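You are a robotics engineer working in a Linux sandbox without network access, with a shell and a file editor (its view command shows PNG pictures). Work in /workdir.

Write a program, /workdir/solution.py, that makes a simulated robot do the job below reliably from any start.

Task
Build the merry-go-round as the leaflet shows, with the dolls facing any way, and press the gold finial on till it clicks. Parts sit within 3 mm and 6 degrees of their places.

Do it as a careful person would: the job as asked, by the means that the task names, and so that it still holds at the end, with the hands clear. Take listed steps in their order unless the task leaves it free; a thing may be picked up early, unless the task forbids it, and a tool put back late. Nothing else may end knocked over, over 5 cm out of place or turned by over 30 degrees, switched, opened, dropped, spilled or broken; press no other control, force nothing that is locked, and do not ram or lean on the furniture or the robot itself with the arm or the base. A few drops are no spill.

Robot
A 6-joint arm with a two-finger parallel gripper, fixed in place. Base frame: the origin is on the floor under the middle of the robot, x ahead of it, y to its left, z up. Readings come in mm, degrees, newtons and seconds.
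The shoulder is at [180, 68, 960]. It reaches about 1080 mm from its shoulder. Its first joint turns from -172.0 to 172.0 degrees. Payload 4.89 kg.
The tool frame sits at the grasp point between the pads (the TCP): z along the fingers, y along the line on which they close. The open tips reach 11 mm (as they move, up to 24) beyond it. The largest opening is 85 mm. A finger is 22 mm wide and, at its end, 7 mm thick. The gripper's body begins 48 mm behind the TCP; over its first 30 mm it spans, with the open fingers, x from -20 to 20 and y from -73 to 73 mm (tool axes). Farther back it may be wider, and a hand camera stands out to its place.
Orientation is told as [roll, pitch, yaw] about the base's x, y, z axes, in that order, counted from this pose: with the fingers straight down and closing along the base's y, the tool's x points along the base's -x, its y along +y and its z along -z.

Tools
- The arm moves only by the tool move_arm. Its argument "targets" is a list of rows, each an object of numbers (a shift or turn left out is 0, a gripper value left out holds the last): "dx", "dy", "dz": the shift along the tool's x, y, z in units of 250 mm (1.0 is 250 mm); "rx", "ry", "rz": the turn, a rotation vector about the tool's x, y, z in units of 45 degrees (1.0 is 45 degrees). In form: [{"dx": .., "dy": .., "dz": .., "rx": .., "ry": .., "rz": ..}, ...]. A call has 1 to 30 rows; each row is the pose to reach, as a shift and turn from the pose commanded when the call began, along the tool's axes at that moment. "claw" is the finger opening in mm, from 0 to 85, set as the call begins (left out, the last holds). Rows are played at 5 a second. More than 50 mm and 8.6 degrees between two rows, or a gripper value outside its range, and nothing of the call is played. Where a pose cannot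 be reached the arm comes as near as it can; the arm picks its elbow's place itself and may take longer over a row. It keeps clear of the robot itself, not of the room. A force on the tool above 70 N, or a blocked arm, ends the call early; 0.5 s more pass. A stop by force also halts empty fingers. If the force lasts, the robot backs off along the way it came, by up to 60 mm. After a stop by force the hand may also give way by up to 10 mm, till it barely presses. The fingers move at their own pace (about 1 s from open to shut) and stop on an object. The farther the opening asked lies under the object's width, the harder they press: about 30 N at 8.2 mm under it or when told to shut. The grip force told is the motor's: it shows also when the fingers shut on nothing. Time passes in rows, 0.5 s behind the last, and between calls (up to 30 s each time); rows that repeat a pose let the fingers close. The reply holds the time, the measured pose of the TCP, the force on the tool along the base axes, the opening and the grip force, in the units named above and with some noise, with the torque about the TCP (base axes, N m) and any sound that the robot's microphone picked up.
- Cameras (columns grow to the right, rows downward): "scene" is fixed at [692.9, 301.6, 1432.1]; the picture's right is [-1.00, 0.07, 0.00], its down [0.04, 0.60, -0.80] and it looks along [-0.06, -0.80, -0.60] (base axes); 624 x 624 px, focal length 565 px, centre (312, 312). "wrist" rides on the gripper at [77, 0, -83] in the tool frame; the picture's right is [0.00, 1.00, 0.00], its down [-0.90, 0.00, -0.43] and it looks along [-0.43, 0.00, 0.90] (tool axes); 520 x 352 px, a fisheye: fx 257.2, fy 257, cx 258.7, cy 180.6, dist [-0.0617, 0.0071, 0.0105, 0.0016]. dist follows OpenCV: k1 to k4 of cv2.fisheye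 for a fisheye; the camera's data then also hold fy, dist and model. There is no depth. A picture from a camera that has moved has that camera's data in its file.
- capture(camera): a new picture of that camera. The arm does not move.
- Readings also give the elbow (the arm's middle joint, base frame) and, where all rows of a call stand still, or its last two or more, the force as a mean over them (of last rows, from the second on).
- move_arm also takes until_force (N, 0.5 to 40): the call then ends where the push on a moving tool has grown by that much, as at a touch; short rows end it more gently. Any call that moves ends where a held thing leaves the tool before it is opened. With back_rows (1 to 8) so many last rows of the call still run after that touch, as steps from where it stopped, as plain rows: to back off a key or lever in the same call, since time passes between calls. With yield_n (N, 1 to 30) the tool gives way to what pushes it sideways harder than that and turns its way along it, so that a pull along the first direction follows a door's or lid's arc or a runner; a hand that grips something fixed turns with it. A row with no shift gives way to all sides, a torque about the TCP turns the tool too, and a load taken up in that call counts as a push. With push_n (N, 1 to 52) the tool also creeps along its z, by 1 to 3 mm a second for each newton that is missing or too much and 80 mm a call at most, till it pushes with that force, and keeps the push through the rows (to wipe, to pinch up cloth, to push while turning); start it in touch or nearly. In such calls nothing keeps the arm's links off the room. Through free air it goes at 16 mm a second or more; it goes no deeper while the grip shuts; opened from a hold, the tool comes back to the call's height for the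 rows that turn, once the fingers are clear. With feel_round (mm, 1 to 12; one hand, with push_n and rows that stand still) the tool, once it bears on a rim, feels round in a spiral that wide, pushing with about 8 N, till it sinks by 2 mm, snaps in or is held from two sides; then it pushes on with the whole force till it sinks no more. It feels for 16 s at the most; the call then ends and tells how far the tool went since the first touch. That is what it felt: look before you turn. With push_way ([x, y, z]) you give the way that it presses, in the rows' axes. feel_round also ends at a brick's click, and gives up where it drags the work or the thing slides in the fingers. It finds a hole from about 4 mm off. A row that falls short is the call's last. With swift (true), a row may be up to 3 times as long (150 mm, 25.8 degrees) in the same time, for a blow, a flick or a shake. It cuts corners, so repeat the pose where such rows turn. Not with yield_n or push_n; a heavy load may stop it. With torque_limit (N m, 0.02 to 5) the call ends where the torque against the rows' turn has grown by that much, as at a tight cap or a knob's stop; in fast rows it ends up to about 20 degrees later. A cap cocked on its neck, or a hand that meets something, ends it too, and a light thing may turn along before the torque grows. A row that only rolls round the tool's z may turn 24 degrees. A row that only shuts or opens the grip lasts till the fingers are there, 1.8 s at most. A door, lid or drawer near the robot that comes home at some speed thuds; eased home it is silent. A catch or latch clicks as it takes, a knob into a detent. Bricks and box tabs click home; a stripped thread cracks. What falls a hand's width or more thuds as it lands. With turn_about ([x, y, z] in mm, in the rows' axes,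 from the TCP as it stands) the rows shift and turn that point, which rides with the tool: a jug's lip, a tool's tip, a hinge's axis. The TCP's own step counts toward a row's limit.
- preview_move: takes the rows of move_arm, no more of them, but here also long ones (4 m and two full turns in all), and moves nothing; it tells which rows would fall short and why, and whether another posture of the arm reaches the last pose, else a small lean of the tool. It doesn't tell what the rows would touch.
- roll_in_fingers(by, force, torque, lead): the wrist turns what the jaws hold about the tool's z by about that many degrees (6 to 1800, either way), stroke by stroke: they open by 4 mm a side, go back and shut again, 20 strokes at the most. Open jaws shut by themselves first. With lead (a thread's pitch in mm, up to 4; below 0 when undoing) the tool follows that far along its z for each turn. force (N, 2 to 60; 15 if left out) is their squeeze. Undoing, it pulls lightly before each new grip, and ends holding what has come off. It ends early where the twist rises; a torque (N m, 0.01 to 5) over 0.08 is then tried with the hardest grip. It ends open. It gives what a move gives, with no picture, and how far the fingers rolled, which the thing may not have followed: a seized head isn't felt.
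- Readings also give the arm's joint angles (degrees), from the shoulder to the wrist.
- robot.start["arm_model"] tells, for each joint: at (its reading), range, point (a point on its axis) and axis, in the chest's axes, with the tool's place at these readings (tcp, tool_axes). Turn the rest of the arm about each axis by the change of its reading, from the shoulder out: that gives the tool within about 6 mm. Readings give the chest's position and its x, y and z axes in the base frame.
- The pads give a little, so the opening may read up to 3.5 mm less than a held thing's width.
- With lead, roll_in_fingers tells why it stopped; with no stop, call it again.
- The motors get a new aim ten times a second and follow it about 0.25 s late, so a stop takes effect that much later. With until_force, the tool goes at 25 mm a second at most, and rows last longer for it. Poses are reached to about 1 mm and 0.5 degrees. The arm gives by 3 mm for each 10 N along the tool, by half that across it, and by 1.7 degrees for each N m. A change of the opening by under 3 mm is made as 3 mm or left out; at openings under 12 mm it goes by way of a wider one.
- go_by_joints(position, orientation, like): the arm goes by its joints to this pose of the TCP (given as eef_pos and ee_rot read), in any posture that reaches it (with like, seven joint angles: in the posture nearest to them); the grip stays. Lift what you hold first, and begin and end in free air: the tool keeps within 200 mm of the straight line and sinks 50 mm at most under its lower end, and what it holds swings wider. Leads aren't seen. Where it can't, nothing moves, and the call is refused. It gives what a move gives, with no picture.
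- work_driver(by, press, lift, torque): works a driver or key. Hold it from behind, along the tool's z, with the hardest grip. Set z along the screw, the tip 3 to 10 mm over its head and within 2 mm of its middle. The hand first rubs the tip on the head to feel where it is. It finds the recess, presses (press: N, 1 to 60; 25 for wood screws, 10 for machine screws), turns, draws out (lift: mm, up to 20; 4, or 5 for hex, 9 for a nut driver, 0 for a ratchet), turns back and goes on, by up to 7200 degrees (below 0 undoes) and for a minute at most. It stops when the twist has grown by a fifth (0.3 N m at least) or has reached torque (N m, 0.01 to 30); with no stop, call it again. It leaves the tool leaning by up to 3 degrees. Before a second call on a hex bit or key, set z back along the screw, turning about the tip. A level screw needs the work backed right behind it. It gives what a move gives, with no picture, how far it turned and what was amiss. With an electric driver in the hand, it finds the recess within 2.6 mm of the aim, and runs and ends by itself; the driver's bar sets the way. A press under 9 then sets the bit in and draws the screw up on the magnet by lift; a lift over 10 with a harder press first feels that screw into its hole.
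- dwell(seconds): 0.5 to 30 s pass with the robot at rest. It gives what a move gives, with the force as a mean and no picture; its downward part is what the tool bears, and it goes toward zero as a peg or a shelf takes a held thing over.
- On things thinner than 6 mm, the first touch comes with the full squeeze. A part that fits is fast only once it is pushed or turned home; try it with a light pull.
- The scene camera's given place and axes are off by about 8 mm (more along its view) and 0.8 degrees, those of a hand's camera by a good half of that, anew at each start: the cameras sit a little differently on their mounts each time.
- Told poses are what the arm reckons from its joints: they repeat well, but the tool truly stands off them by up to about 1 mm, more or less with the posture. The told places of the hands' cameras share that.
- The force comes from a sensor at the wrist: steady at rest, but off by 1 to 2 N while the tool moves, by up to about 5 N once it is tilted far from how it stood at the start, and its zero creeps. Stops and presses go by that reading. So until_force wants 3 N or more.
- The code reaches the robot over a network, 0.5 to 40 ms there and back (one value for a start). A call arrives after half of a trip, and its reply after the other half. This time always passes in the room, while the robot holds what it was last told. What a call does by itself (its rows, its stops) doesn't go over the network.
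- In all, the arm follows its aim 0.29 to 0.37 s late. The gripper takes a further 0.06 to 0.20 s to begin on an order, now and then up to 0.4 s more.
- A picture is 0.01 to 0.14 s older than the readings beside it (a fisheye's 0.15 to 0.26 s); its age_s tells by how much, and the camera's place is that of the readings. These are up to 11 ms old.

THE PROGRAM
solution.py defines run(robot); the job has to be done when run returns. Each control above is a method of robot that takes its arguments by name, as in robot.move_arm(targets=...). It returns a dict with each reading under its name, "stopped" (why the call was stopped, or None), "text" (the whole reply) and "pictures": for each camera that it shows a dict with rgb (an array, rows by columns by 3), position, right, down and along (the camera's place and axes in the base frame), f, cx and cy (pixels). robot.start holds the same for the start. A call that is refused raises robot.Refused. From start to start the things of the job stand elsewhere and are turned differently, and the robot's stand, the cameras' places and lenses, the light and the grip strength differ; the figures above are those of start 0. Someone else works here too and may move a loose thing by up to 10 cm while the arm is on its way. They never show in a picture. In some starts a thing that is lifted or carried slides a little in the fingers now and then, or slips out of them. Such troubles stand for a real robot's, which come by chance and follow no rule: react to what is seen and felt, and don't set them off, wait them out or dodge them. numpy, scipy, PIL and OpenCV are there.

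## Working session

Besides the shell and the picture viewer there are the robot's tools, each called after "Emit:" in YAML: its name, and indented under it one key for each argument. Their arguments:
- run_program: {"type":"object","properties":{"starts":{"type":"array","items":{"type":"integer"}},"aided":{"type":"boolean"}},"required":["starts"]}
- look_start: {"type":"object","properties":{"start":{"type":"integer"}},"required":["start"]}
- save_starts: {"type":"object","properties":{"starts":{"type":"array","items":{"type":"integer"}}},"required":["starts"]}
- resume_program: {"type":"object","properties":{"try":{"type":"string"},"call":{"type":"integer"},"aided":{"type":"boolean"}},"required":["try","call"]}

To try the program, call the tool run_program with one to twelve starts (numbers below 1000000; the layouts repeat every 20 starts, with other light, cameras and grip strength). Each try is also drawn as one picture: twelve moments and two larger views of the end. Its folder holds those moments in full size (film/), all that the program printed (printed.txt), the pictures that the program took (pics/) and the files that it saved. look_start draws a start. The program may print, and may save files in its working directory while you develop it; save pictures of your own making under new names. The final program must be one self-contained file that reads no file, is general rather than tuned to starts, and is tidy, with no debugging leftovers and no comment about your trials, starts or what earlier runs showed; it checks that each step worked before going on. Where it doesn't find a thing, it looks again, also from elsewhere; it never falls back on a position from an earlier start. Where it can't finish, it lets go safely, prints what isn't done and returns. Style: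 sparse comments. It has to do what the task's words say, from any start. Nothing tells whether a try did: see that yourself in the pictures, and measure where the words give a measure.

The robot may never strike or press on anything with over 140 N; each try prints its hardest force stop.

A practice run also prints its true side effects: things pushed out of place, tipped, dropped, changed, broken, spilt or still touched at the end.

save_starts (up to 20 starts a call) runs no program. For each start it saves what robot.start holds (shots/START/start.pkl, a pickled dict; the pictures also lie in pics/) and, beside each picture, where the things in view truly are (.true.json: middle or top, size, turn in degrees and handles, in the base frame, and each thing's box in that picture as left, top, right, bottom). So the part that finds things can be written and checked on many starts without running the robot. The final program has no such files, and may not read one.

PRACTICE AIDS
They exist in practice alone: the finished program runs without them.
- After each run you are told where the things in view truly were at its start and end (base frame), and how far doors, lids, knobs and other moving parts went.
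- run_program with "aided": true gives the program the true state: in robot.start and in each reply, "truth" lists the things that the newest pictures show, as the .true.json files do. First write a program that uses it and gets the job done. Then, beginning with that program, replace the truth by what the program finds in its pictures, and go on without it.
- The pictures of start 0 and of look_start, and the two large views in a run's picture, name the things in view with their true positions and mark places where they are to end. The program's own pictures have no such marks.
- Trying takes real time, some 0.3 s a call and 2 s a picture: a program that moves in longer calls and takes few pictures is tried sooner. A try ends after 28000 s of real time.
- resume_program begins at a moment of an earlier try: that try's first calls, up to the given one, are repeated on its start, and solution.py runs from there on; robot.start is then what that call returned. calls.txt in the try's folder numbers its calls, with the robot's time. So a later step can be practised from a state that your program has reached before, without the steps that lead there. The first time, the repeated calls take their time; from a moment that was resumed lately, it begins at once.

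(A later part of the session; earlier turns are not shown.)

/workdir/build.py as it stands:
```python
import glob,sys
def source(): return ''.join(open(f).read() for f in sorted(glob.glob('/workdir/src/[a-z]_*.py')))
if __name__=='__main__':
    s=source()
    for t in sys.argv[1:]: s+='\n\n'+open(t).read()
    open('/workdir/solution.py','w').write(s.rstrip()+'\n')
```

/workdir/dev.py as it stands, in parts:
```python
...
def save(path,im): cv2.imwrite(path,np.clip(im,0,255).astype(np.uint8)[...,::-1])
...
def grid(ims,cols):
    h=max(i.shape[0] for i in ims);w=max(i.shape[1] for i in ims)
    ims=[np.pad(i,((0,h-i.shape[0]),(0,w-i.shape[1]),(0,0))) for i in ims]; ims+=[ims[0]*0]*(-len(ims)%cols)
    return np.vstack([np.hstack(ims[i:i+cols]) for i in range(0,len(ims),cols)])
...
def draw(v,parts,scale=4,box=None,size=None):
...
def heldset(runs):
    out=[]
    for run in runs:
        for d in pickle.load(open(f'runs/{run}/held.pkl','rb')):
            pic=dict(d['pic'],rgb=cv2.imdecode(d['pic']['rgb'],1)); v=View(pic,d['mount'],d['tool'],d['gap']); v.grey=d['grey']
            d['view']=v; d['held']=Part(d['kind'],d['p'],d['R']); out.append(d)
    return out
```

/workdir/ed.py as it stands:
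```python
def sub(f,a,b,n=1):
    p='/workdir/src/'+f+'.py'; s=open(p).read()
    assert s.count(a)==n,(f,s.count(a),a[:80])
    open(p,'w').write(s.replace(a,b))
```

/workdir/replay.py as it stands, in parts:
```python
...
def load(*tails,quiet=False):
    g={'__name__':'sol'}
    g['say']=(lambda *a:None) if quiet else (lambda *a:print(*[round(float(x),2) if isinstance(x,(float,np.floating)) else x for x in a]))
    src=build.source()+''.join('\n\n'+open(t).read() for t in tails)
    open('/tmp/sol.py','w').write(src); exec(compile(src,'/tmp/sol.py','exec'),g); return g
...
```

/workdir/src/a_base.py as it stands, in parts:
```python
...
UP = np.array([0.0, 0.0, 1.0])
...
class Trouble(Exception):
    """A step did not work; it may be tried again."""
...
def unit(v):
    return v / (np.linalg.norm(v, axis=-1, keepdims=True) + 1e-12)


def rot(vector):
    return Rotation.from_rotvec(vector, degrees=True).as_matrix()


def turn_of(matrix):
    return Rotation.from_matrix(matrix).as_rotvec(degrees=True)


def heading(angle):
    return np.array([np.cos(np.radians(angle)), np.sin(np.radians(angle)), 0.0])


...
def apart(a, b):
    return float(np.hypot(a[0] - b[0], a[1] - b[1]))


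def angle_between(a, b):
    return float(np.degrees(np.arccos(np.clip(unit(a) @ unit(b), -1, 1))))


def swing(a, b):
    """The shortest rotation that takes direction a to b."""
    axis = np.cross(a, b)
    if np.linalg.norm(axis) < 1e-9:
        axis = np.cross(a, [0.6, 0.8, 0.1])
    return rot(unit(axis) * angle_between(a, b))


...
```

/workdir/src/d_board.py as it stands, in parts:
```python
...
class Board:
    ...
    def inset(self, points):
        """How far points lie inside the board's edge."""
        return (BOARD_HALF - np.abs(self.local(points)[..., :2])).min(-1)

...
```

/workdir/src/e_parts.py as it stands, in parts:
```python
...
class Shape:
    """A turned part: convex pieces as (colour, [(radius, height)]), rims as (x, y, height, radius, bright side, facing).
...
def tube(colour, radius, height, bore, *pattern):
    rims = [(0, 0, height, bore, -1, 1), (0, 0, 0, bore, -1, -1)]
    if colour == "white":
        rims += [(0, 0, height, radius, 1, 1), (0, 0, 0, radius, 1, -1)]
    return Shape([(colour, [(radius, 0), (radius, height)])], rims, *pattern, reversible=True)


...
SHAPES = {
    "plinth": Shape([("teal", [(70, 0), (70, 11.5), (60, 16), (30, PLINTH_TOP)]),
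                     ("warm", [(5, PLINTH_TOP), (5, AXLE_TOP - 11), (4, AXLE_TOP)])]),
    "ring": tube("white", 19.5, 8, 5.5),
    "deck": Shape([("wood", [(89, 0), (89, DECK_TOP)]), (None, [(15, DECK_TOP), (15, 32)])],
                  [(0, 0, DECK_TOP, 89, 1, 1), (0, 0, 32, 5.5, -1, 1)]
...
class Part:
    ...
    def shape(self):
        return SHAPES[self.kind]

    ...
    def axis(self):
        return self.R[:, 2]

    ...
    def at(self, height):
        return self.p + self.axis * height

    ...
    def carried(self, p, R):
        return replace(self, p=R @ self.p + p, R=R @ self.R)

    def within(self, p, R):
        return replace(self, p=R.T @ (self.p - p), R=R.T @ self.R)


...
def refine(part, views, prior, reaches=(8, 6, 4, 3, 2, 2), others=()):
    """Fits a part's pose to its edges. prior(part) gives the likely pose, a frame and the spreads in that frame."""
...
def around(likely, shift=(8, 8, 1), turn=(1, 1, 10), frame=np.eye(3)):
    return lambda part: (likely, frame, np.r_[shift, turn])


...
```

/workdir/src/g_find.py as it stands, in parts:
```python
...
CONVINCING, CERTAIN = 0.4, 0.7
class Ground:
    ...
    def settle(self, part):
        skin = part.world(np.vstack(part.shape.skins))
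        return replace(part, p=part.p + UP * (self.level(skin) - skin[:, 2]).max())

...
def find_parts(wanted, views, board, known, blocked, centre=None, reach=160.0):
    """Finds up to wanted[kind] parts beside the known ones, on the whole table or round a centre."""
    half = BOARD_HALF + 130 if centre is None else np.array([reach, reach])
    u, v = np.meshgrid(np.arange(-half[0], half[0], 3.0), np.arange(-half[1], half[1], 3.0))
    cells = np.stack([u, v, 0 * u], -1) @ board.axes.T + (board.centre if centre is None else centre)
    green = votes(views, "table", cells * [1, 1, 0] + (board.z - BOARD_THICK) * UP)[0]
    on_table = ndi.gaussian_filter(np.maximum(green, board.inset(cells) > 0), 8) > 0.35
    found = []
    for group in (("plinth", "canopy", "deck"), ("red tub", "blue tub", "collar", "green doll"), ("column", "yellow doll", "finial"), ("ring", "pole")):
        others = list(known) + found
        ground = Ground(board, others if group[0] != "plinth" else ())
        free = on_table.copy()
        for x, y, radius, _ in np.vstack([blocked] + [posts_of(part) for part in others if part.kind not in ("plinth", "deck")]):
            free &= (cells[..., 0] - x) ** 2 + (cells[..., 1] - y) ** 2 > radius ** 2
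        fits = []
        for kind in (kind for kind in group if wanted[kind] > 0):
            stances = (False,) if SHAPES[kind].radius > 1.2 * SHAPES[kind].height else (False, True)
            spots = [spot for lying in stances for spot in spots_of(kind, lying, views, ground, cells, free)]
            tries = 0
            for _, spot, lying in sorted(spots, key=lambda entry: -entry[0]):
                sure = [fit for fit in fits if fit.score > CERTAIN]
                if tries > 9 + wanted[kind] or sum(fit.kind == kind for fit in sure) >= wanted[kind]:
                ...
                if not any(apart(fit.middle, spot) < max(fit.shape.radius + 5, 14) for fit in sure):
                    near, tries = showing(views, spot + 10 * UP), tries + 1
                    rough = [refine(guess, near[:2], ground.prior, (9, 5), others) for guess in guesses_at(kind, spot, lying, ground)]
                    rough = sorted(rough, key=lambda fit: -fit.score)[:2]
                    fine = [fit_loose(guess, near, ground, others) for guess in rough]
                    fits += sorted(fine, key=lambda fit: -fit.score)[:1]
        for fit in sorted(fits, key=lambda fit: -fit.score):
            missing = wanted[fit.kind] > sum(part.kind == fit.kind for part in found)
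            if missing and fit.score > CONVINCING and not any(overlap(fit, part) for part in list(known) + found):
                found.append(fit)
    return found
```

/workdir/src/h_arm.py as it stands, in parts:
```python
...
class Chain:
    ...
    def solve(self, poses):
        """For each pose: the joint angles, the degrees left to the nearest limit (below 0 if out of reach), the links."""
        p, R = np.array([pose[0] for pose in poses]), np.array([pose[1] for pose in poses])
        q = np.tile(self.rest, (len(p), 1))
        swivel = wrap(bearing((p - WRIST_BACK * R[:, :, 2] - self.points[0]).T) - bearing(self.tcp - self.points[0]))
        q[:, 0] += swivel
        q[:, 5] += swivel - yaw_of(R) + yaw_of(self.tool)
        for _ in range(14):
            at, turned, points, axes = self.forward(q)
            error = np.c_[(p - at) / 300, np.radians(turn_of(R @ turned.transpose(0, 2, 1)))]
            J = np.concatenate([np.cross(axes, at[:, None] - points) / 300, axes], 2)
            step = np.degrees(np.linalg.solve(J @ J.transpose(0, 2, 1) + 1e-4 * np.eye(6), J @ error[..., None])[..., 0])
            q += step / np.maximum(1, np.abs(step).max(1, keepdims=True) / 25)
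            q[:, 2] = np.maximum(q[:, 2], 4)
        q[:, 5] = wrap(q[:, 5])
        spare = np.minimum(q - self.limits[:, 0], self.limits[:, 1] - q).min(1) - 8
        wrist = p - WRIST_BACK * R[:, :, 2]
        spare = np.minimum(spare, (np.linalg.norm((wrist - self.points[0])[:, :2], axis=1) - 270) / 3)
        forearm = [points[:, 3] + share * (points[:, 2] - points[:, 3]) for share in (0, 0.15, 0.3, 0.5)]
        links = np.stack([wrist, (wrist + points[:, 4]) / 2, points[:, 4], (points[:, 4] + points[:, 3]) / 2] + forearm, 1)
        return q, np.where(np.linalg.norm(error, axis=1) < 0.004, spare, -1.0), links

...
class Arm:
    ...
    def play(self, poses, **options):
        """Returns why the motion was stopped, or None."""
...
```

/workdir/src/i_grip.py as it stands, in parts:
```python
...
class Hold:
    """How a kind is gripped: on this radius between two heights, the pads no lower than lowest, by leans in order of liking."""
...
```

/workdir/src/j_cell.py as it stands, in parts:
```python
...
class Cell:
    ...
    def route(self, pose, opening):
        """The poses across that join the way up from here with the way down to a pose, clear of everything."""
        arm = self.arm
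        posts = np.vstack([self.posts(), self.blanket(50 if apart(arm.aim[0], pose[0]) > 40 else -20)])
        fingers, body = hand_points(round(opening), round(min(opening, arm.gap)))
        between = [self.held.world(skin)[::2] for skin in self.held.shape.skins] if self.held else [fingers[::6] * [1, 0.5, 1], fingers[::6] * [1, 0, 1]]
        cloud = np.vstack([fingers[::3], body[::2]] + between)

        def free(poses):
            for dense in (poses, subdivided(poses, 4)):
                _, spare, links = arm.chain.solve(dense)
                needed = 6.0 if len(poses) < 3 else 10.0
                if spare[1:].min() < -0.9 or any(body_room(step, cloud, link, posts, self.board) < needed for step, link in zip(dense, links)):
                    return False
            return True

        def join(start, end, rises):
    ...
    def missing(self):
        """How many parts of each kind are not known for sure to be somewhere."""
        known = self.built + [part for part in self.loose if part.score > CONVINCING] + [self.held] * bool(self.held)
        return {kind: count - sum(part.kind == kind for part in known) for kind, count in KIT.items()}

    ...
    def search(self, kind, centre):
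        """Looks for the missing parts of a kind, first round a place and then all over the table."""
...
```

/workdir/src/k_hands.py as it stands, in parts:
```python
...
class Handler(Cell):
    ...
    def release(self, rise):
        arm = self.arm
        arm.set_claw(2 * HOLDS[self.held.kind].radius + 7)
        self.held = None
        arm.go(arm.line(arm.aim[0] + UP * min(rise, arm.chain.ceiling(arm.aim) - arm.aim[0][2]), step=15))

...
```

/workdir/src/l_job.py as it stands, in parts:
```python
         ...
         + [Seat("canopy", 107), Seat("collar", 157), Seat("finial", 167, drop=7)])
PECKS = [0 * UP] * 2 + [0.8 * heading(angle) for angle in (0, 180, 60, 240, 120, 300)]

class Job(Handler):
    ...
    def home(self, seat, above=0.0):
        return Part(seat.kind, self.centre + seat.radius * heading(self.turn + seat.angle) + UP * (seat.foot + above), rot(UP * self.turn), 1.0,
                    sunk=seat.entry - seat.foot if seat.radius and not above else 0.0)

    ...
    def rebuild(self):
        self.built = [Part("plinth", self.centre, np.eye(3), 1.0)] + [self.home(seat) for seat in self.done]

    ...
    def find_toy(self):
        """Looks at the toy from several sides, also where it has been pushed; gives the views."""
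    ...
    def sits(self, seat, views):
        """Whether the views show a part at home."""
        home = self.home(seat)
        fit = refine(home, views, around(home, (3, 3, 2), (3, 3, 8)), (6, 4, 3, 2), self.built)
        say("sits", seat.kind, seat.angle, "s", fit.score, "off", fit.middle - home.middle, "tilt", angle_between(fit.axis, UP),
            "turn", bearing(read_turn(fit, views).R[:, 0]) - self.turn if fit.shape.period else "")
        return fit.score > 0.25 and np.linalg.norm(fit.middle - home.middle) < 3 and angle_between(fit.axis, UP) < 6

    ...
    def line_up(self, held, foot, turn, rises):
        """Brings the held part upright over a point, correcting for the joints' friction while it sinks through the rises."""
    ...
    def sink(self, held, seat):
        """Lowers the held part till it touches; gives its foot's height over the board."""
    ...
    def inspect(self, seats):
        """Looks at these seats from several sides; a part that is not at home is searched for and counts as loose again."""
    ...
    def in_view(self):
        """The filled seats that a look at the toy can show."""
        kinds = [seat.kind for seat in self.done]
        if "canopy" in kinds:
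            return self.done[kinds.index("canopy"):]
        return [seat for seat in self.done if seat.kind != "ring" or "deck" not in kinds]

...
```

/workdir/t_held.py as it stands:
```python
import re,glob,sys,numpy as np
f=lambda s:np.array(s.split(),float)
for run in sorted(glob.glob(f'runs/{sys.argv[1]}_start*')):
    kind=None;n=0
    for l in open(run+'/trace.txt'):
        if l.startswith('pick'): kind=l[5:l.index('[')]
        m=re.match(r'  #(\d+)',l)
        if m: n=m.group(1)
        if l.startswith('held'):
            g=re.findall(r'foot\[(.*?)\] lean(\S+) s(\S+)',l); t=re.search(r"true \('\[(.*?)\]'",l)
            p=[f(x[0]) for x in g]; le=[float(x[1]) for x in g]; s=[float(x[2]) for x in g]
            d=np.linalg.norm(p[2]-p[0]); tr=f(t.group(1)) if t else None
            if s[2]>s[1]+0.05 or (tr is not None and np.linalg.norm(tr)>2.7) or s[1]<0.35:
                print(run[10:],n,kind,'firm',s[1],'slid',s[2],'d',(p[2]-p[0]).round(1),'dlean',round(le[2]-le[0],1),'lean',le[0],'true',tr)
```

```bash
cd /workdir
cat > /tmp/e.py <<'E'
from ed import sub
sub('h_arm','< 0.004, spare, -1.0), links','< 0.004, spare, -90.0), links')
sub('j_cell','if spare[1:].min() < -0.9 or any(','if spare.min() < min(-0.9, cramped - 1) or any(')
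sub('j_cell','''        cloud = np.vstack([fingers[::3], body[::2]] + between)
''','''        cloud = np.vstack([fingers[::3], body[::2]] + between)
        cramped = max(arm.chain.solve([arm.aim])[1][0], -20)
''')
sub('g_find','''    on_table = ndi.gaussian_filter(np.maximum(green, board.inset(cells) > 0), 8) > 0.35
    found = []
''','''    on_table = ndi.gaussian_filter(np.maximum(green, board.inset(cells) > 0), 8) > 0.35
    found = []

    def supported(part):
        ends = np.array([part.p, part.at(part.shape.height)])
        return on_table.ravel()[np.linalg.norm(cells.reshape(-1, 1, 3)[..., :2] - ends[:, :2], axis=-1).argmin(0)].all()

''')
sub('g_find','if missing and fit.score > CONVINCING and not any(','if missing and fit.score > CONVINCING and supported(fit) and not any(')
sub('l_job','''PECKS = [0 * UP] * 2 + [0.8 * heading(angle) for angle in (0, 180, 60, 240, 120, 300)]''',
'''PECKS = [0 * UP] * 2 + [size * heading(angle + turn) for size, turn in ((0.8, 0), (1.45, 30), (1.7, 0)) for angle in (0, 180, 60, 240, 120, 300)]''')
E
./py /tmp/e.py; cat src/d_board.py | head -40
```

```text
# ---------------------------------------------------------------- the board

BOARD_HALF = np.array([430.0, 170.0])
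BOARD_THICK = 8.0
GRID_STEP = np.array([49.78, 49.35])


class Board:
    """The grey project board: u runs along it, v away from the robot."""

    def __init__(self, x):
        self.x = np.array(x, float)
        self.centre, self.z, self.yaw = self.x[:3], self.x[2], self.x[3]
        self.axes = rot(UP * self.yaw)

    def world(self, local):
        return np.asarray(local, float) @ self.axes.T + self.centre

    def local(self, points):
        return (points - self.centre) @ self.axes

    def inset(self, points):
        """How far points lie inside the board's edge."""
        return (BOARD_HALF - np.abs(self.local(points)[..., :2])).min(-1)

    def floor(self, points):
        return np.where(self.inset(points) > 0, self.z, self.z - BOARD_THICK)


def outline_score(views, x, margin):
    along, across = np.linspace(-0.95, 0.95, 30), np.linspace(-0.9, 0.9, 20)
    edge = np.array([(a, s, 0, s) for s in (-1, 1) for a in along] + [(s, a, s, 0) for s in (-1, 1) for a in across])
    offsets = np.array([0.3, 0.65, 1.0, -0.3, -0.65, -1.0])[:, None, None] * margin
    flat = edge[:, :2] * BOARD_HALF + offsets * edge[:, 2:]
    points = Board(x).world(np.concatenate([flat, 0 * flat[..., :1]], -1))
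    total = 0.0
    for view in views:
        uv = view.project(points)
        green = view.sample(view.colour("table"), uv)
        total += ((green[:3] - green[3:]) * view.shows(uv).all(0)).mean()
```

```bash
cd /workdir; cat > /tmp/e.py <<'E'
from ed import sub
sub('l_job','''        spot, height, misses = self.home(seat).p * [1, 1, 0], seat.entry, 0
        while misses <= len(PECKS):
            self.line_up(held, spot + PECKS[misses % len(PECKS)] + UP''','''        spot, height, misses = self.home(seat).p * [1, 1, 0], seat.entry, 0
        while misses < len(PECKS):
            self.line_up(held, spot + PECKS[misses] + UP''')
sub('l_job','''            if reached > seat.foot + seat.drop + 1.8 and misses == len(PECKS):
                arm.play([arm.aim] * 3, push_n=6, feel_round=4, push_way=(arm.aim[1].T @ -UP).tolist())
                reached = self.sink(held, seat)
''','')
sub('l_job','''            if reached <= seat.foot + seat.drop + 1.8:
                return held
''','''            # A part that has slid in the fingers comes home early, each time at the same height.
            early = not seat.radius and not seat.drop and reached < seat.foot + 6.8 and abs(reached + 1 - height) < 1
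            if reached <= seat.foot + seat.drop + 1.8 or early:
                return held
''')
sub('l_job','height, misses = min(reached + 1, seat.entry), misses + 1','height, misses = min(reached + 1, seat.entry + 6), misses + 1')
sub('l_job','''        fit = refine(home, views, around(home, (3, 3, 2), (3, 3, 8)), (6, 4, 3, 2), self.built)''','''        fit = refine(home, views, around(home, (2, 2, 2), (1.5, 1.5, 8)), (6, 4, 3, 2), self.built)''')
sub('l_job','np.linalg.norm(fit.middle - home.middle) < 3 and angle_between(fit.axis, UP) < 6','np.linalg.norm(fit.middle - home.middle) < 3.5 and angle_between(fit.axis, UP) < 8')
sub('l_job','''        if not parts:
            raise Trouble("it is not to be found")''','''        if not parts:
            self.setbacks[seat] += 2
            raise Trouble("it is not to be found")''')
sub('l_job','''        self.done, self.centre, self.turn = [], None, 0.0
''','''        self.done, self.setbacks, self.centre, self.turn = [], Counter(), None, 0.0
''')
sub('l_job','''        setbacks, upset, inspected = Counter(), False, False''','''        upset = inspected = False''')
sub('l_job','''                    setbacks[seat] += 1''','''                    self.setbacks[seat] += 1''')
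sub('l_job','''                setbacks[seat] += upset''','''                self.setbacks[seat] += upset''')
sub('l_job','''            if setbacks[seat] > 6:''','''            if self.setbacks[seat] > 7 and seat not in self.done:''')
sub('l_job','''    def inspect(self, seats):
        """Looks at these seats from several sides; a part that is not at home is searched for and counts as loose again."""
        views = self.find_toy()
        empty''','''    def inspect(self, seats, views):
        """Checks these seats in views of the toy; a part that is not at home is searched for and counts as loose again."""
        empty''')
sub('l_job','''        for seat in empty:
            if self.missing()[seat.kind] > 0:
                self.search(seat.kind, self.centre)
            if self.missing()[seat.kind] > 0:
                print(f"The {seat.kind} was felt to go home, but is not clearly seen there.")
                self.done.append(seat)
                self.rebuild()
''','''        for seat in empty:
            if self.missing()[seat.kind] > 0:
                self.search(seat.kind, self.centre)
            self.loose = [part for part in self.loose if part.kind != seat.kind or part.stance != "upright"
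                          or np.linalg.norm(part.middle - self.home(seat).middle) > 3.5]
            if self.missing()[seat.kind] > 0:
                print(f"The {seat.kind} was felt to go home and is seen nowhere else.")
                self.settle(seat)
''')
sub('l_job','''    def sight_toy(self''','''    def settle(self, seat):
        self.done.append(seat)
        self.rebuild()

    def sight_toy(self''')
sub('l_job','''        self.done.append(seat)
        self.rebuild()
        self.release(''','''        self.settle(seat)
        self.release(''')
sub('l_job','''            self.inspect([seat])''','''            self.inspect([seat], self.find_toy())''')
sub('l_job','''                    self.inspect(self.in_view())
                    inspected''','''                    self.inspect(self.in_view(), self.find_toy())
                    inspected''')
sub('l_job','''        if lost == seat.kind and apart(spot, self.home(seat).p) < 50 and self.sits(seat, self.find_toy()):
            self.done.append(seat)
            self.rebuild()
        elif lost:
            self.search(lost, spot)
        if apart(spot, self.centre) < 200:
            self.inspect(self.in_view())
''','''        near = apart(spot, self.centre) < 200
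        if lost and not near:
            self.search(lost, spot)
        if near or self.missing()[seat.kind] > 0:
            views = self.find_toy()
            if self.missing()[seat.kind] > 0 and self.sits(seat, views):
                self.settle(seat)
            self.inspect(self.in_view(), views)
        if lost and near and self.missing()[lost] > 0:
            self.search(lost, spot)
''')
E
./py /tmp/e.py; sleep 240; cat /tmp/ds1.log /tmp/ds2.log; ls runs/014*/held.pkl
```

```text
The merry-go-round is built.
pole: a move was stopped in row 7: the held thing left the tool; the commanded pose is now the measured one
The merry-go-round is built.
canopy: it does not go home
The merry-go-round is built.
runs/014_start22/held.pkl
runs/014_start23/held.pkl
runs/014_start29/held.pkl
runs/014_start34/held.pkl
runs/014_start36/held.pkl
runs/014_start37/held.pkl
```

```bash
cd /workdir; sleep 120; ls runs/014*/held.pkl; cat > t_slide.py <<'E'
from dev import *
import sys,collections
D=heldset([f'014_start{s}' for s in sys.argv[2:]])
def moved(h,down,d,a):
    R=rot([0,a,0]); piv=np.array([0,0,8.])
    return replace(h,p=piv+R@(h.p-piv)+d*down,R=R@h.R)
def firm(h,view):
    likely=h.carried(*view.tool); across=view.tool[1][:,1]
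    frame=np.array([np.cross(across,likely.axis),across,likely.axis]).T
    rise,tilt=(0.3,0.4) if likely.stance=='upright' else (0.6,1.5)
    return refine(likely,[view],around(likely,(0.7,0.25,rise),(0.3,tilt,5),frame),(4,3,2,2))
out=[];g=None
for d in D:
    v=d['view']
    if d['first']: g=d['held']
    down=unit(-v.tool[1][2]*[1,0,1])
    t0=time.time()
    S=np.array([[firm(moved(g,down,s,a),v).score for a in (-9,-4.5,0,4.5,9)] for s in (-5,-2.5,0,2.5,5)])
    out.append((d['run'],d['n'],d['kind'],round(np.degrees(np.arctan2(g.axis[0],-g.axis[2]))),d['first'],S))
pickle.dump(out,open(sys.argv[1],'wb'))
E
(./py t_slide.py /tmp/s1.pkl 22 23 29 &  ./py t_slide.py /tmp/s2.pkl 34 36 37; wait); cat > /tmp/t.py <<'E'
import pickle,collections,numpy as np
np.set_printoptions(precision=2,suppress=True,linewidth=200)
O=pickle.load(open('/tmp/s1.pkl','rb'))+pickle.load(open('/tmp/s2.pkl','rb'))
G=collections.defaultdict(list)
for run,n,kind,lean,first,S in O:
    if run.endswith('37') and n in (84,408): print(n,kind); print(S); continue
    G[(kind.split()[-1],int(round(lean/5)*5))].append(S)
for k in sorted(G):
    S=np.array(G[k]); z=S[:,2,2]
    f=lambda x:'%5.2f/%5.2f'%(np.median(x),np.max(x))
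    print(k,len(S),'null %.2f/%.2f'%(np.median(z),z.min()),'| +5:',f(S[:,4,2]-z),'-5:',f(S[:,0,2]-z),'| 9:',f(S[:,2,[0,4]].max(1)-z),'| +5,9:',f(S[:,4,[0,4]].max(1)-z),'-5,9:',f(S[:,0,[0,4]].max(1)-z),'| any',f(S[:,2:].max((1,2))-z))
E
./py /tmp/t.py
```

```text
runs/014_start22/held.pkl
runs/014_start23/held.pkl
runs/014_start29/held.pkl
runs/014_start34/held.pkl
runs/014_start36/held.pkl
runs/014_start37/held.pkl
84 column
[[0.04 0.12 0.13 0.14 0.09]
 [0.06 0.12 0.14 0.16 0.09]
 [0.02 0.09 0.11 0.21 0.43]
 [0.03 0.07 0.11 0.21 0.72]
 [0.02 0.02 0.12 0.34 0.73]]
408 canopy
[[0.15 0.25 0.32 0.1  0.08]
 [0.13 0.16 0.33 0.07 0.07]
 [0.1  0.55 0.55 0.19 0.13]
 [0.2  0.57 0.71 0.19 0.18]
 [0.23 0.24 0.73 0.19 0.18]]
('canopy', 0) 13 null 0.69/0.58 | +5: -0.27/-0.17 -5: -0.33/-0.19 | 9: -0.49/-0.39 | +5,9: -0.55/-0.40 -5,9: -0.56/-0.41 | any  0.00/ 0.04
('collar', -15) 2 null 0.60/0.54 | +5: -0.19/ 0.04 -5: -0.49/-0.44 | 9: -0.09/-0.08 | +5,9: -0.10/ 0.03 -5,9: -0.26/-0.10 | any  0.07/ 0.09
('collar', 0) 10 null 0.55/0.43 | +5: -0.40/-0.01 -5: -0.17/-0.05 | 9:  0.03/ 0.14 | +5,9: -0.00/ 0.03 -5,9:  0.02/ 0.11 | any  0.06/ 0.14
('column', -40) 2 null 0.72/0.69 | +5: -0.50/-0.47 -5: -0.47/-0.44 | 9: -0.04/-0.04 | +5,9: -0.43/-0.41 -5,9: -0.48/-0.46 | any  0.00/ 0.00
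('column', 50) 4 null 0.73/0.63 | +5: -0.10/-0.09 -5: -0.37/-0.32 | 9: -0.46/-0.13 | +5,9: -0.30/-0.15 -5,9: -0.32/-0.22 | any  0.09/ 0.21
('column', 60) 4 null 0.71/0.14 | +5: -0.08/ 0.01 -5: -0.22/ 0.06 | 9: -0.36/ 0.50 | +5,9: -0.29/ 0.21 -5,9: -0.41/-0.03 | any  0.01/ 0.50
('column', 65) 2 null 0.77/0.74 | +5: -0.37/-0.28 -5: -0.40/-0.18 | 9: -0.30/-0.25 | +5,9: -0.51/-0.42 -5,9: -0.40/-0.38 | any  0.00/ 0.00
('deck', 50) 12 null 0.74/0.61 | +5: -0.19/-0.13 -5: -0.33/-0.28 | 9: -0.59/-0.45 | +5,9: -0.46/-0.37 -5,9: -0.54/-0.43 | any  0.00/ 0.04
('doll', 0) 41 null 0.72/0.55 | +5: -0.38/-0.21 -5: -0.22/ 0.05 | 9: -0.34/-0.25 | +5,9: -0.40/-0.19 -5,9: -0.32/-0.19 | any  0.00/ 0.03
('doll', 15) 6 null 0.76/0.73 | +5: -0.06/ 0.00 -5: -0.02/ 0.01 | 9: -0.25/-0.24 | +5,9: -0.28/-0.25 -5,9: -0.29/-0.25 | any  0.00/ 0.01
('doll', 60) 2 null 0.48/0.46 | +5: -0.17/-0.01 -5: -0.25/-0.04 | 9:  0.12/ 0.19 | +5,9: -0.03/ 0.02 -5,9: -0.12/ 0.19 | any  0.12/ 0.20
('doll', 90) 1 null 0.76/0.76 | +5: -0.00/-0.00 -5: -0.03/-0.03 | 9: -0.15/-0.15 | +5,9: -0.16/-0.16 -5,9: -0.18/-0.18 | any  0.02/ 0.02
('finial', 70) 13 null 0.62/0.49 | +5: -0.20/ 0.03 -5: -0.06/ 0.11 | 9: -0.02/ 0.10 | +5,9: -0.10/ 0.04 -5,9: -0.12/ 0.01 | any  0.05/ 0.15
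('finial', 110) 1 null 0.64/0.64 | +5: -0.20/-0.20 -5: -0.25/-0.25 | 9: -0.03/-0.03 | +5,9: -0.10/-0.10 -5,9: -0.23/-0.23 | any  0.00/ 0.00
('pole', -30) 1 null 0.74/0.74 | +5: -0.17/-0.17 -5: -0.10/-0.10 | 9: -0.08/-0.08 | +5,9:  0.02/ 0.02 -5,9: -0.05/-0.05 | any  0.03/ 0.03
('pole', -15) 14 null 0.73/0.48 | +5: -0.12/-0.01 -5: -0.03/ 0.02 | 9: -0.14/ 0.03 | +5,9: -0.06/-0.00 -5,9: -0.13/-0.03 | any  0.02/ 0.04
('pole', 15) 31 null 0.33/0.18 | +5: -0.00/ 0.13 -5: -0.06/ 0.08 | 9: -0.27/ 0.01 | +5,9: -0.11/ 0.03 -5,9: -0.20/-0.10 | any  0.04/ 0.24
('pole', 60) 2 null 0.29/0.28 | +5:  0.13/ 0.31 -5:  0.03/ 0.35 | 9:  0.31/ 0.31 | +5,9:  0.09/ 0.33 -5,9:  0.03/ 0.34 | any  0.36/ 0.41
('pole', 65) 4 null 0.67/0.65 | +5: -0.34/-0.02 -5: -0.29/-0.07 | 9: -0.08/ 0.03 | +5,9: -0.17/-0.10 -5,9: -0.13/-0.09 | any  0.00/ 0.03
('ring', -40) 4 null 0.64/0.52 | +5: -0.51/-0.38 -5: -0.61/-0.38 | 9: -0.36/-0.34 | +5,9: -0.38/-0.22 -5,9: -0.22/-0.09 | any  0.00/ 0.00
('ring', 55) 8 null 0.65/0.51 | +5: -0.03/ 0.03 -5: -0.17/ 0.02 | 9:  0.05/ 0.11 | +5,9: -0.03/ 0.05 -5,9: -0.05/ 0.05 | any  0.07/ 0.13
('tub', -15) 2 null 0.76/0.70 | +5: -0.42/-0.14 -5: -0.61/-0.57 | 9: -0.29/-0.22 | +5,9: -0.29/-0.20 -5,9: -0.34/-0.29 | any  0.00/ 0.00
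('tub', 0) 43 null 0.70/0.52 | +5: -0.07/ 0.16 -5: -0.32/ 0.09 | 9: -0.18/-0.05 | +5,9: -0.16/-0.04 -5,9: -0.27/-0.10 | any  0.02/ 0.16
('tub', 15) 2 null 0.54/0.50 | +5:  0.04/ 0.06 -5: -0.38/-0.31 | 9: -0.02/ 0.06 | +5,9: -0.18/-0.08 -5,9: -0.10/-0.07 | any  0.12/ 0.13
('tub', 65) 2 null 0.58/0.50 | +5: -0.01/ 0.01 -5: -0.03/ 0.07 | 9: -0.16/-0.11 | +5,9: -0.02/ 0.04 -5,9: -0.22/-0.14 | any  0.02/ 0.05
```

```bash
cd /workdir; cat > /tmp/t.py <<'E'
from dev import *
D=heldset([f'014_start{s}' for s in (22,29,36)])
want=[('014_start22',172),('014_start22',176),('014_start22',310),('014_start22',314),('014_start29',518),('014_start22',102),('014_start29',135),('014_start29',343)]
ims=[]
for run,n in want:
    d=[d for d in D if d['run']==run and d['n']==n][0]
    first=[e for e in D if e['run']==run and e['n']<=n and e['first']][-1]
    v=d['view']; ims.append(draw(v,[first['held'].carried(*v.tool)],size=380))
save('v/a.png',grid(ims,4))
E
./py /tmp/t.py
```

```text
(no output)
```

View /workdir/v/a.png

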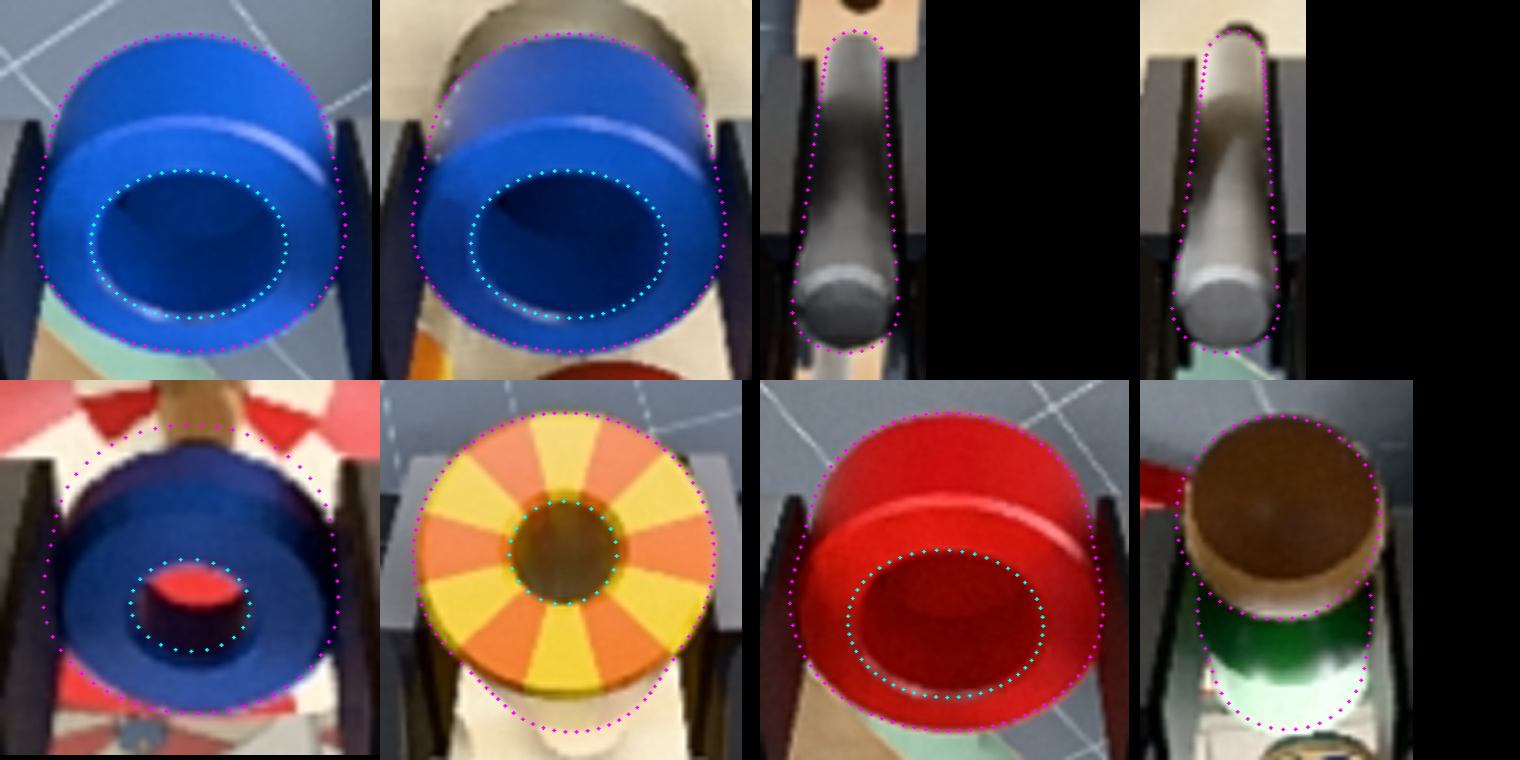

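```bash
cd /workdir; cat > /tmp/t.py <<'E'
from dev import *
D=heldset([f'014_start{s}' for s in (22,23,29,34,36,37)])
ims=[]
for kind in ('collar','finial'):
  for d in [d for d in D if d['kind']==kind and d['first']][:6]:
    v=d['view']; ims.append(draw(v,[d['held'].carried(*v.tool)],size=250)); print(kind,d['run'],d['gap'],d['held'].p)
for d in [d for d in D if d['kind']=='ring' and d['first']][:6]:
    v=d['view']; ims.append(draw(v,[d['held'].carried(*v.tool)],size=250)); print('ring',d['run'],d['gap'],d['held'].p)
save('v/a.png',grid(ims,6))
E
./py /tmp/t.py; grep -h "pick collar" runs/014*/trace.txt
```

```text
collar 014_start22 27.9 [-2.67 -0.   24.75]
collar 014_start23 27.2 [-1.98  0.   25.04]
collar 014_start29 27.2 [-2.76 -0.   24.95]
collar 014_start34 28.1 [-1.87  0.   24.72]
collar 014_start36 27.4 [ 8.25  0.   24.55]
collar 014_start37 27.2 [-2.66 -0.   25.38]
finial 014_start22 26.0 [-13.62   0.    17.76]
finial 014_start23 26.0 [-12.58   0.    18.12]
finial 014_start29 26.0 [-12.31  -0.    15.35]
finial 014_start29 26.0 [-13.82   0.    17.45]
finial 014_start34 26.9 [-12.1  -0.   21.4]
finial 014_start36 25.8 [-13.37   0.    18.18]
ring 014_start22 39.1 [11.09 -0.   23.72]
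ring 014_start23 39.2 [-12.42   0.    22.77]
ring 014_start29 38.7 [-12.04   0.    22.7 ]
ring 014_start34 39.8 [11.39  0.   22.95]
ring 014_start36 39.5 [-11.99   0.    22.37]
ring 014_start37 38.8 [-12.36  -0.    22.81]
pick collar upright [  59.93 -713.38  747.36] s 0.72 cost 10.9 foot[-2.5  0.  25. ] lean-0.0 s0.72
pick collar upright [ 143.34 -542.91  747.8 ] s 0.72 cost 8.2 foot[-2.5  0.  25. ] lean-0.0 s0.72
pick collar upright [ 113.74 -637.37  748.3 ] s 0.76 cost 8.49 foot[-2.5  0.  25. ] lean-0.0 s0.76
pick collar upright [ 360.8  -714.03  748.06] s 0.61 cost 5.78 foot[-2.5 -0.  25. ] lean-0.0 s0.61
pick collar leaning [ 102.69 -641.42  740.58] s 0.7 cost 13.75 foot[ 8.4  0.  25.3] lean-15.0 s0.70
pick collar upright [ 252.48 -742.73  747.94] s 0.67 cost 6.22 foot[-2.5  0.  25. ] lean-0.0 s0.67
```

View /workdir/v/a.png

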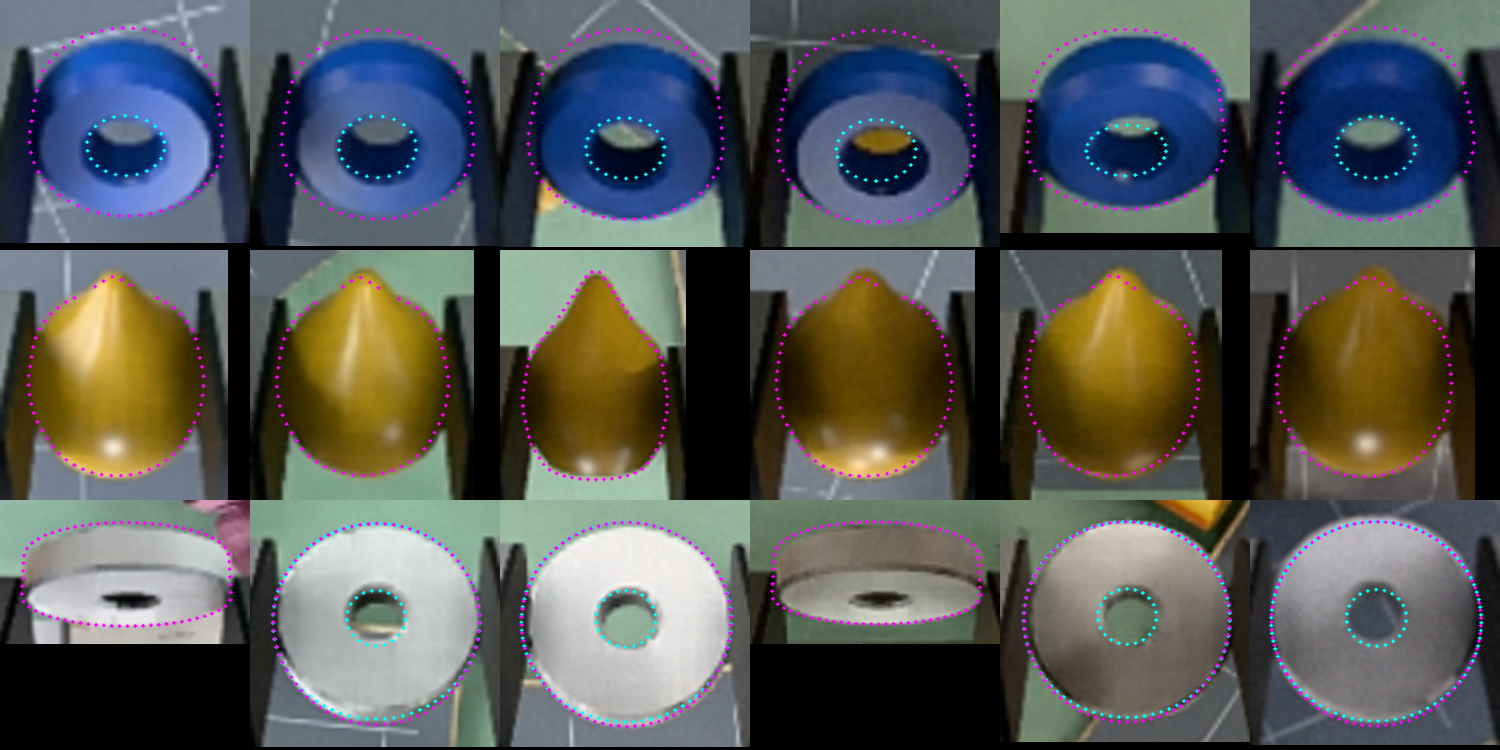

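```bash
cd /workdir; ls runs/014*/held.pkl | wc -l; cat > /tmp/t.py <<'E'
from dev import *
import dev
D=heldset([f'014_start{s}' for s in (22,23,29,34,36,37)])
def ev(kind):
    S=[];dv=[]
    g=None
    for d in D:
        if d['kind']!=kind: continue
        if d['first']: g=d['held']
        v=d['view']; l=g.carried(*v.tool); a=v.tool[1][:,1]; fr=np.array([np.cross(a,l.axis),a,l.axis]).T
        f=refine(l,[v],around(l,(0.7,0.25,0.1),(0.3,0.1,5),fr),(4,3,2,2)); S.append(f.score); dv.append(fr.T@(f.middle-l.middle))
    return np.mean(S).round(3),np.mean(dv,0),np.std(dv,0)
for r0 in (11.5,12,12.5,13):
  for bore in (5.5,6,6.3):
    for mid in ((5,5),):
      SHAPES['collar']=Shape([("blue",[(r0,0),(14,mid[0]),(14,mid[1]+.01),(r0,10)])],[(0,0,10,bore,-1,1),(0,0,0,bore,-1,-1)],reversible=True)
      print(r0,bore,mid,ev('collar'))
for tip in (35.5,36.5,37.5,38.5):
  for r in (13.0,13.3):
    SHAPES['finial']=Shape([("yellow", [(10, 0), (12.2, 4), (r, 10), (r, 13), (12, 20), (7.4, 26)]), ("yellow", [(7.4, 26), (1.3, tip)])], [(0, 0, 0, 4.5, -1, -1)])
    print(tip,r,ev('finial'))
for R in (19.5,19.8,20):
  for bore in (5.5,5.8,6):
    SHAPES['ring']=tube("white",R,8,bore); print(R,bore,ev('ring'))
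for bore in (5.3,5.6,6):
    SHAPES['column']=tube("striped", 15, 56.3, bore, 60, ("orange", 1, 10.5, 56, 15, 30)); print(bore,ev('column'))
E
./py /tmp/t.py
```

```text
7
11.5 5.5 (5, 5) (np.float64(0.523), array([0.53, 0.05, 0.03]), array([0.41, 0.18, 0.  ]))
11.5 6 (5, 5) (np.float64(0.536), array([0.66, 0.14, 0.03]), array([0.44, 0.26, 0.01]))
11.5 6.3 (5, 5) (np.float64(0.554), array([0.75, 0.25, 0.04]), array([0.49, 0.32, 0.01]))
12 5.5 (5, 5) (np.float64(0.587), array([0.64, 0.11, 0.02]), array([0.44, 0.22, 0.01]))
12 6 (5, 5) (np.float64(0.595), array([0.71, 0.21, 0.03]), array([0.46, 0.28, 0.01]))
12 6.3 (5, 5) (np.float64(0.616), array([0.75, 0.29, 0.03]), array([0.49, 0.35, 0.01]))
12.5 5.5 (5, 5) (np.float64(0.603), array([0.72, 0.14, 0.01]), array([0.46, 0.23, 0.01]))
12.5 6 (5, 5) (np.float64(0.613), array([0.78, 0.23, 0.02]), array([0.47, 0.31, 0.01]))
12.5 6.3 (5, 5) (np.float64(0.636), array([0.82, 0.3 , 0.02]), array([0.49, 0.36, 0.01]))
13 5.5 (5, 5) (np.float64(0.609), array([0.8 , 0.16, 0.  ]), array([0.48, 0.23, 0.01]))
13 6 (5, 5) (np.float64(0.626), array([0.86, 0.24, 0.01]), array([0.49, 0.33, 0.01]))
13 6.3 (5, 5) (np.float64(0.649), array([0.9 , 0.31, 0.01]), array([0.5 , 0.37, 0.01]))
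35.5 13.0 (np.float64(0.601), array([-0.11,  0.29,  0.01]), array([0.59, 0.33, 0.01]))
35.5 13.3 (np.float64(0.605), array([-0.03,  0.28,  0.  ]), array([0.55, 0.33, 0.01]))
36.5 13.0 (np.float64(0.642), array([0.01, 0.35, 0.  ]), array([0.51, 0.39, 0.02]))
36.5 13.3 (np.float64(0.647), array([-0.01,  0.36,  0.  ]), array([0.49, 0.4 , 0.01]))
37.5 13.0 (np.float64(0.627), array([ 0.19,  0.38, -0.01]), array([0.48, 0.35, 0.02]))
37.5 13.3 (np.float64(0.622), array([ 0.18,  0.38, -0.01]), array([0.49, 0.35, 0.02]))
38.5 13.0 (np.float64(0.553), array([ 0.24,  0.34, -0.01]), array([0.58, 0.28, 0.01]))
38.5 13.3 (np.float64(0.56), array([ 0.25,  0.35, -0.01]), array([0.59, 0.29, 0.01]))
19.5 5.5 (np.float64(0.645), array([0.23, 0.19, 0.01]), array([0.69, 0.26, 0.03]))
19.5 5.8 (np.float64(0.64), array([0.23, 0.18, 0.  ]), array([0.71, 0.24, 0.03]))
19.5 6 (np.float64(0.632), array([0.24, 0.17, 0.01]), array([0.7 , 0.26, 0.03]))
19.8 5.5 (np.float64(0.624), array([ 0.31,  0.21, -0.  ]), array([0.65, 0.25, 0.03]))
19.8 5.8 (np.float64(0.614), array([ 0.33,  0.19, -0.  ]), array([0.66, 0.23, 0.03]))
19.8 6 (np.float64(0.606), array([ 0.35,  0.18, -0.  ]), array([0.66, 0.25, 0.03]))
20 5.5 (np.float64(0.604), array([ 0.34,  0.18, -0.01]), array([0.62, 0.25, 0.03]))
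20 5.8 (np.float64(0.587), array([ 0.38,  0.14, -0.01]), array([0.62, 0.23, 0.03]))
20 6 (np.float64(0.578), array([ 0.45,  0.14, -0.01]), array([0.65, 0.23, 0.03]))
5.3 (np.float64(0.639), array([0.12, 0.41, 0.01]), array([0.62, 0.36, 0.02]))
5.6 (np.float64(0.588), array([0.06, 0.4 , 0.  ]), array([0.74, 0.33, 0.03]))
6 (np.float64(0.545), array([0.02, 0.4 , 0.  ]), array([0.69, 0.24, 0.02]))
```

```bash
cd /workdir; cat > /tmp/e.py <<'E'
from ed import sub
sub('e_parts','''    "collar": tube("blue", 13.7, 10, 5.5),''','''    "collar": Shape([("blue", [(12.5, 0), (14, 5), (12.5, 10)])], [(0, 0, 10, 6.3, -1, 1), (0, 0, 0, 6.3, -1, -1)], reversible=True),''')
sub('e_parts','(1, 35.5)])]','(1.3, 36.5)])]')
sub('i_grip','"collar": Hold(13.7,','"collar": Hold(14,')
E
./py /tmp/e.py; cat > t_slide.py <<'E'
from dev import *
import sys,collections
D=heldset([f'014_start{s}' for s in sys.argv[2:]])
def moved(h,down,d,a):
    R=rot([0,a,0]); piv=np.array([0,0,8.])
    return replace(h,p=piv+R@(h.p-piv)+d*down,R=R@h.R)
def firm(h,view):
    likely=h.carried(*view.tool); across=view.tool[1][:,1]
    frame=np.array([np.cross(across,likely.axis),across,likely.axis]).T
    rise,tilt=(0.3,0.4) if likely.stance=='upright' else (0.6,1.5)
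    f=refine(likely,[view],around(likely,(0.7,0.25,rise),(0.3,tilt,5),frame),(5,3,2,2))
    h2=f.within(*view.tool)
    return [f.score,*(frame.T@(f.middle-likely.middle)),(frame.T@turn_of(swing(likely.axis,f.axis)))[1],*h2.p,np.degrees(np.arctan2(h2.axis[0],-h2.axis[2]))]
out=[];g=None
for d in D:
    v=d['view']
    if d['first']: g=d['held']
    down=unit(-v.tool[1][2]*[1,0,1])
    S=np.array([[firm(moved(g,down,s,a),v) for a in np.arange(-4,5)*4.5] for s in (-5,-2.5,0,2.5,5,7.5)])
    out.append((d['run'],d['n'],d['kind'],round(np.degrees(np.arctan2(g.axis[0],-g.axis[2]))),d['first'],S,g.p))
pickle.dump(out,open(sys.argv[1],'wb'))
E
time (./py t_slide.py /tmp/s1.pkl 22 23 29 &  ./py t_slide.py /tmp/s2.pkl 34 36 37 32; wait)
```

```text
real	1m36.877s
user	2m45.709s
sys	0m2.108s
```

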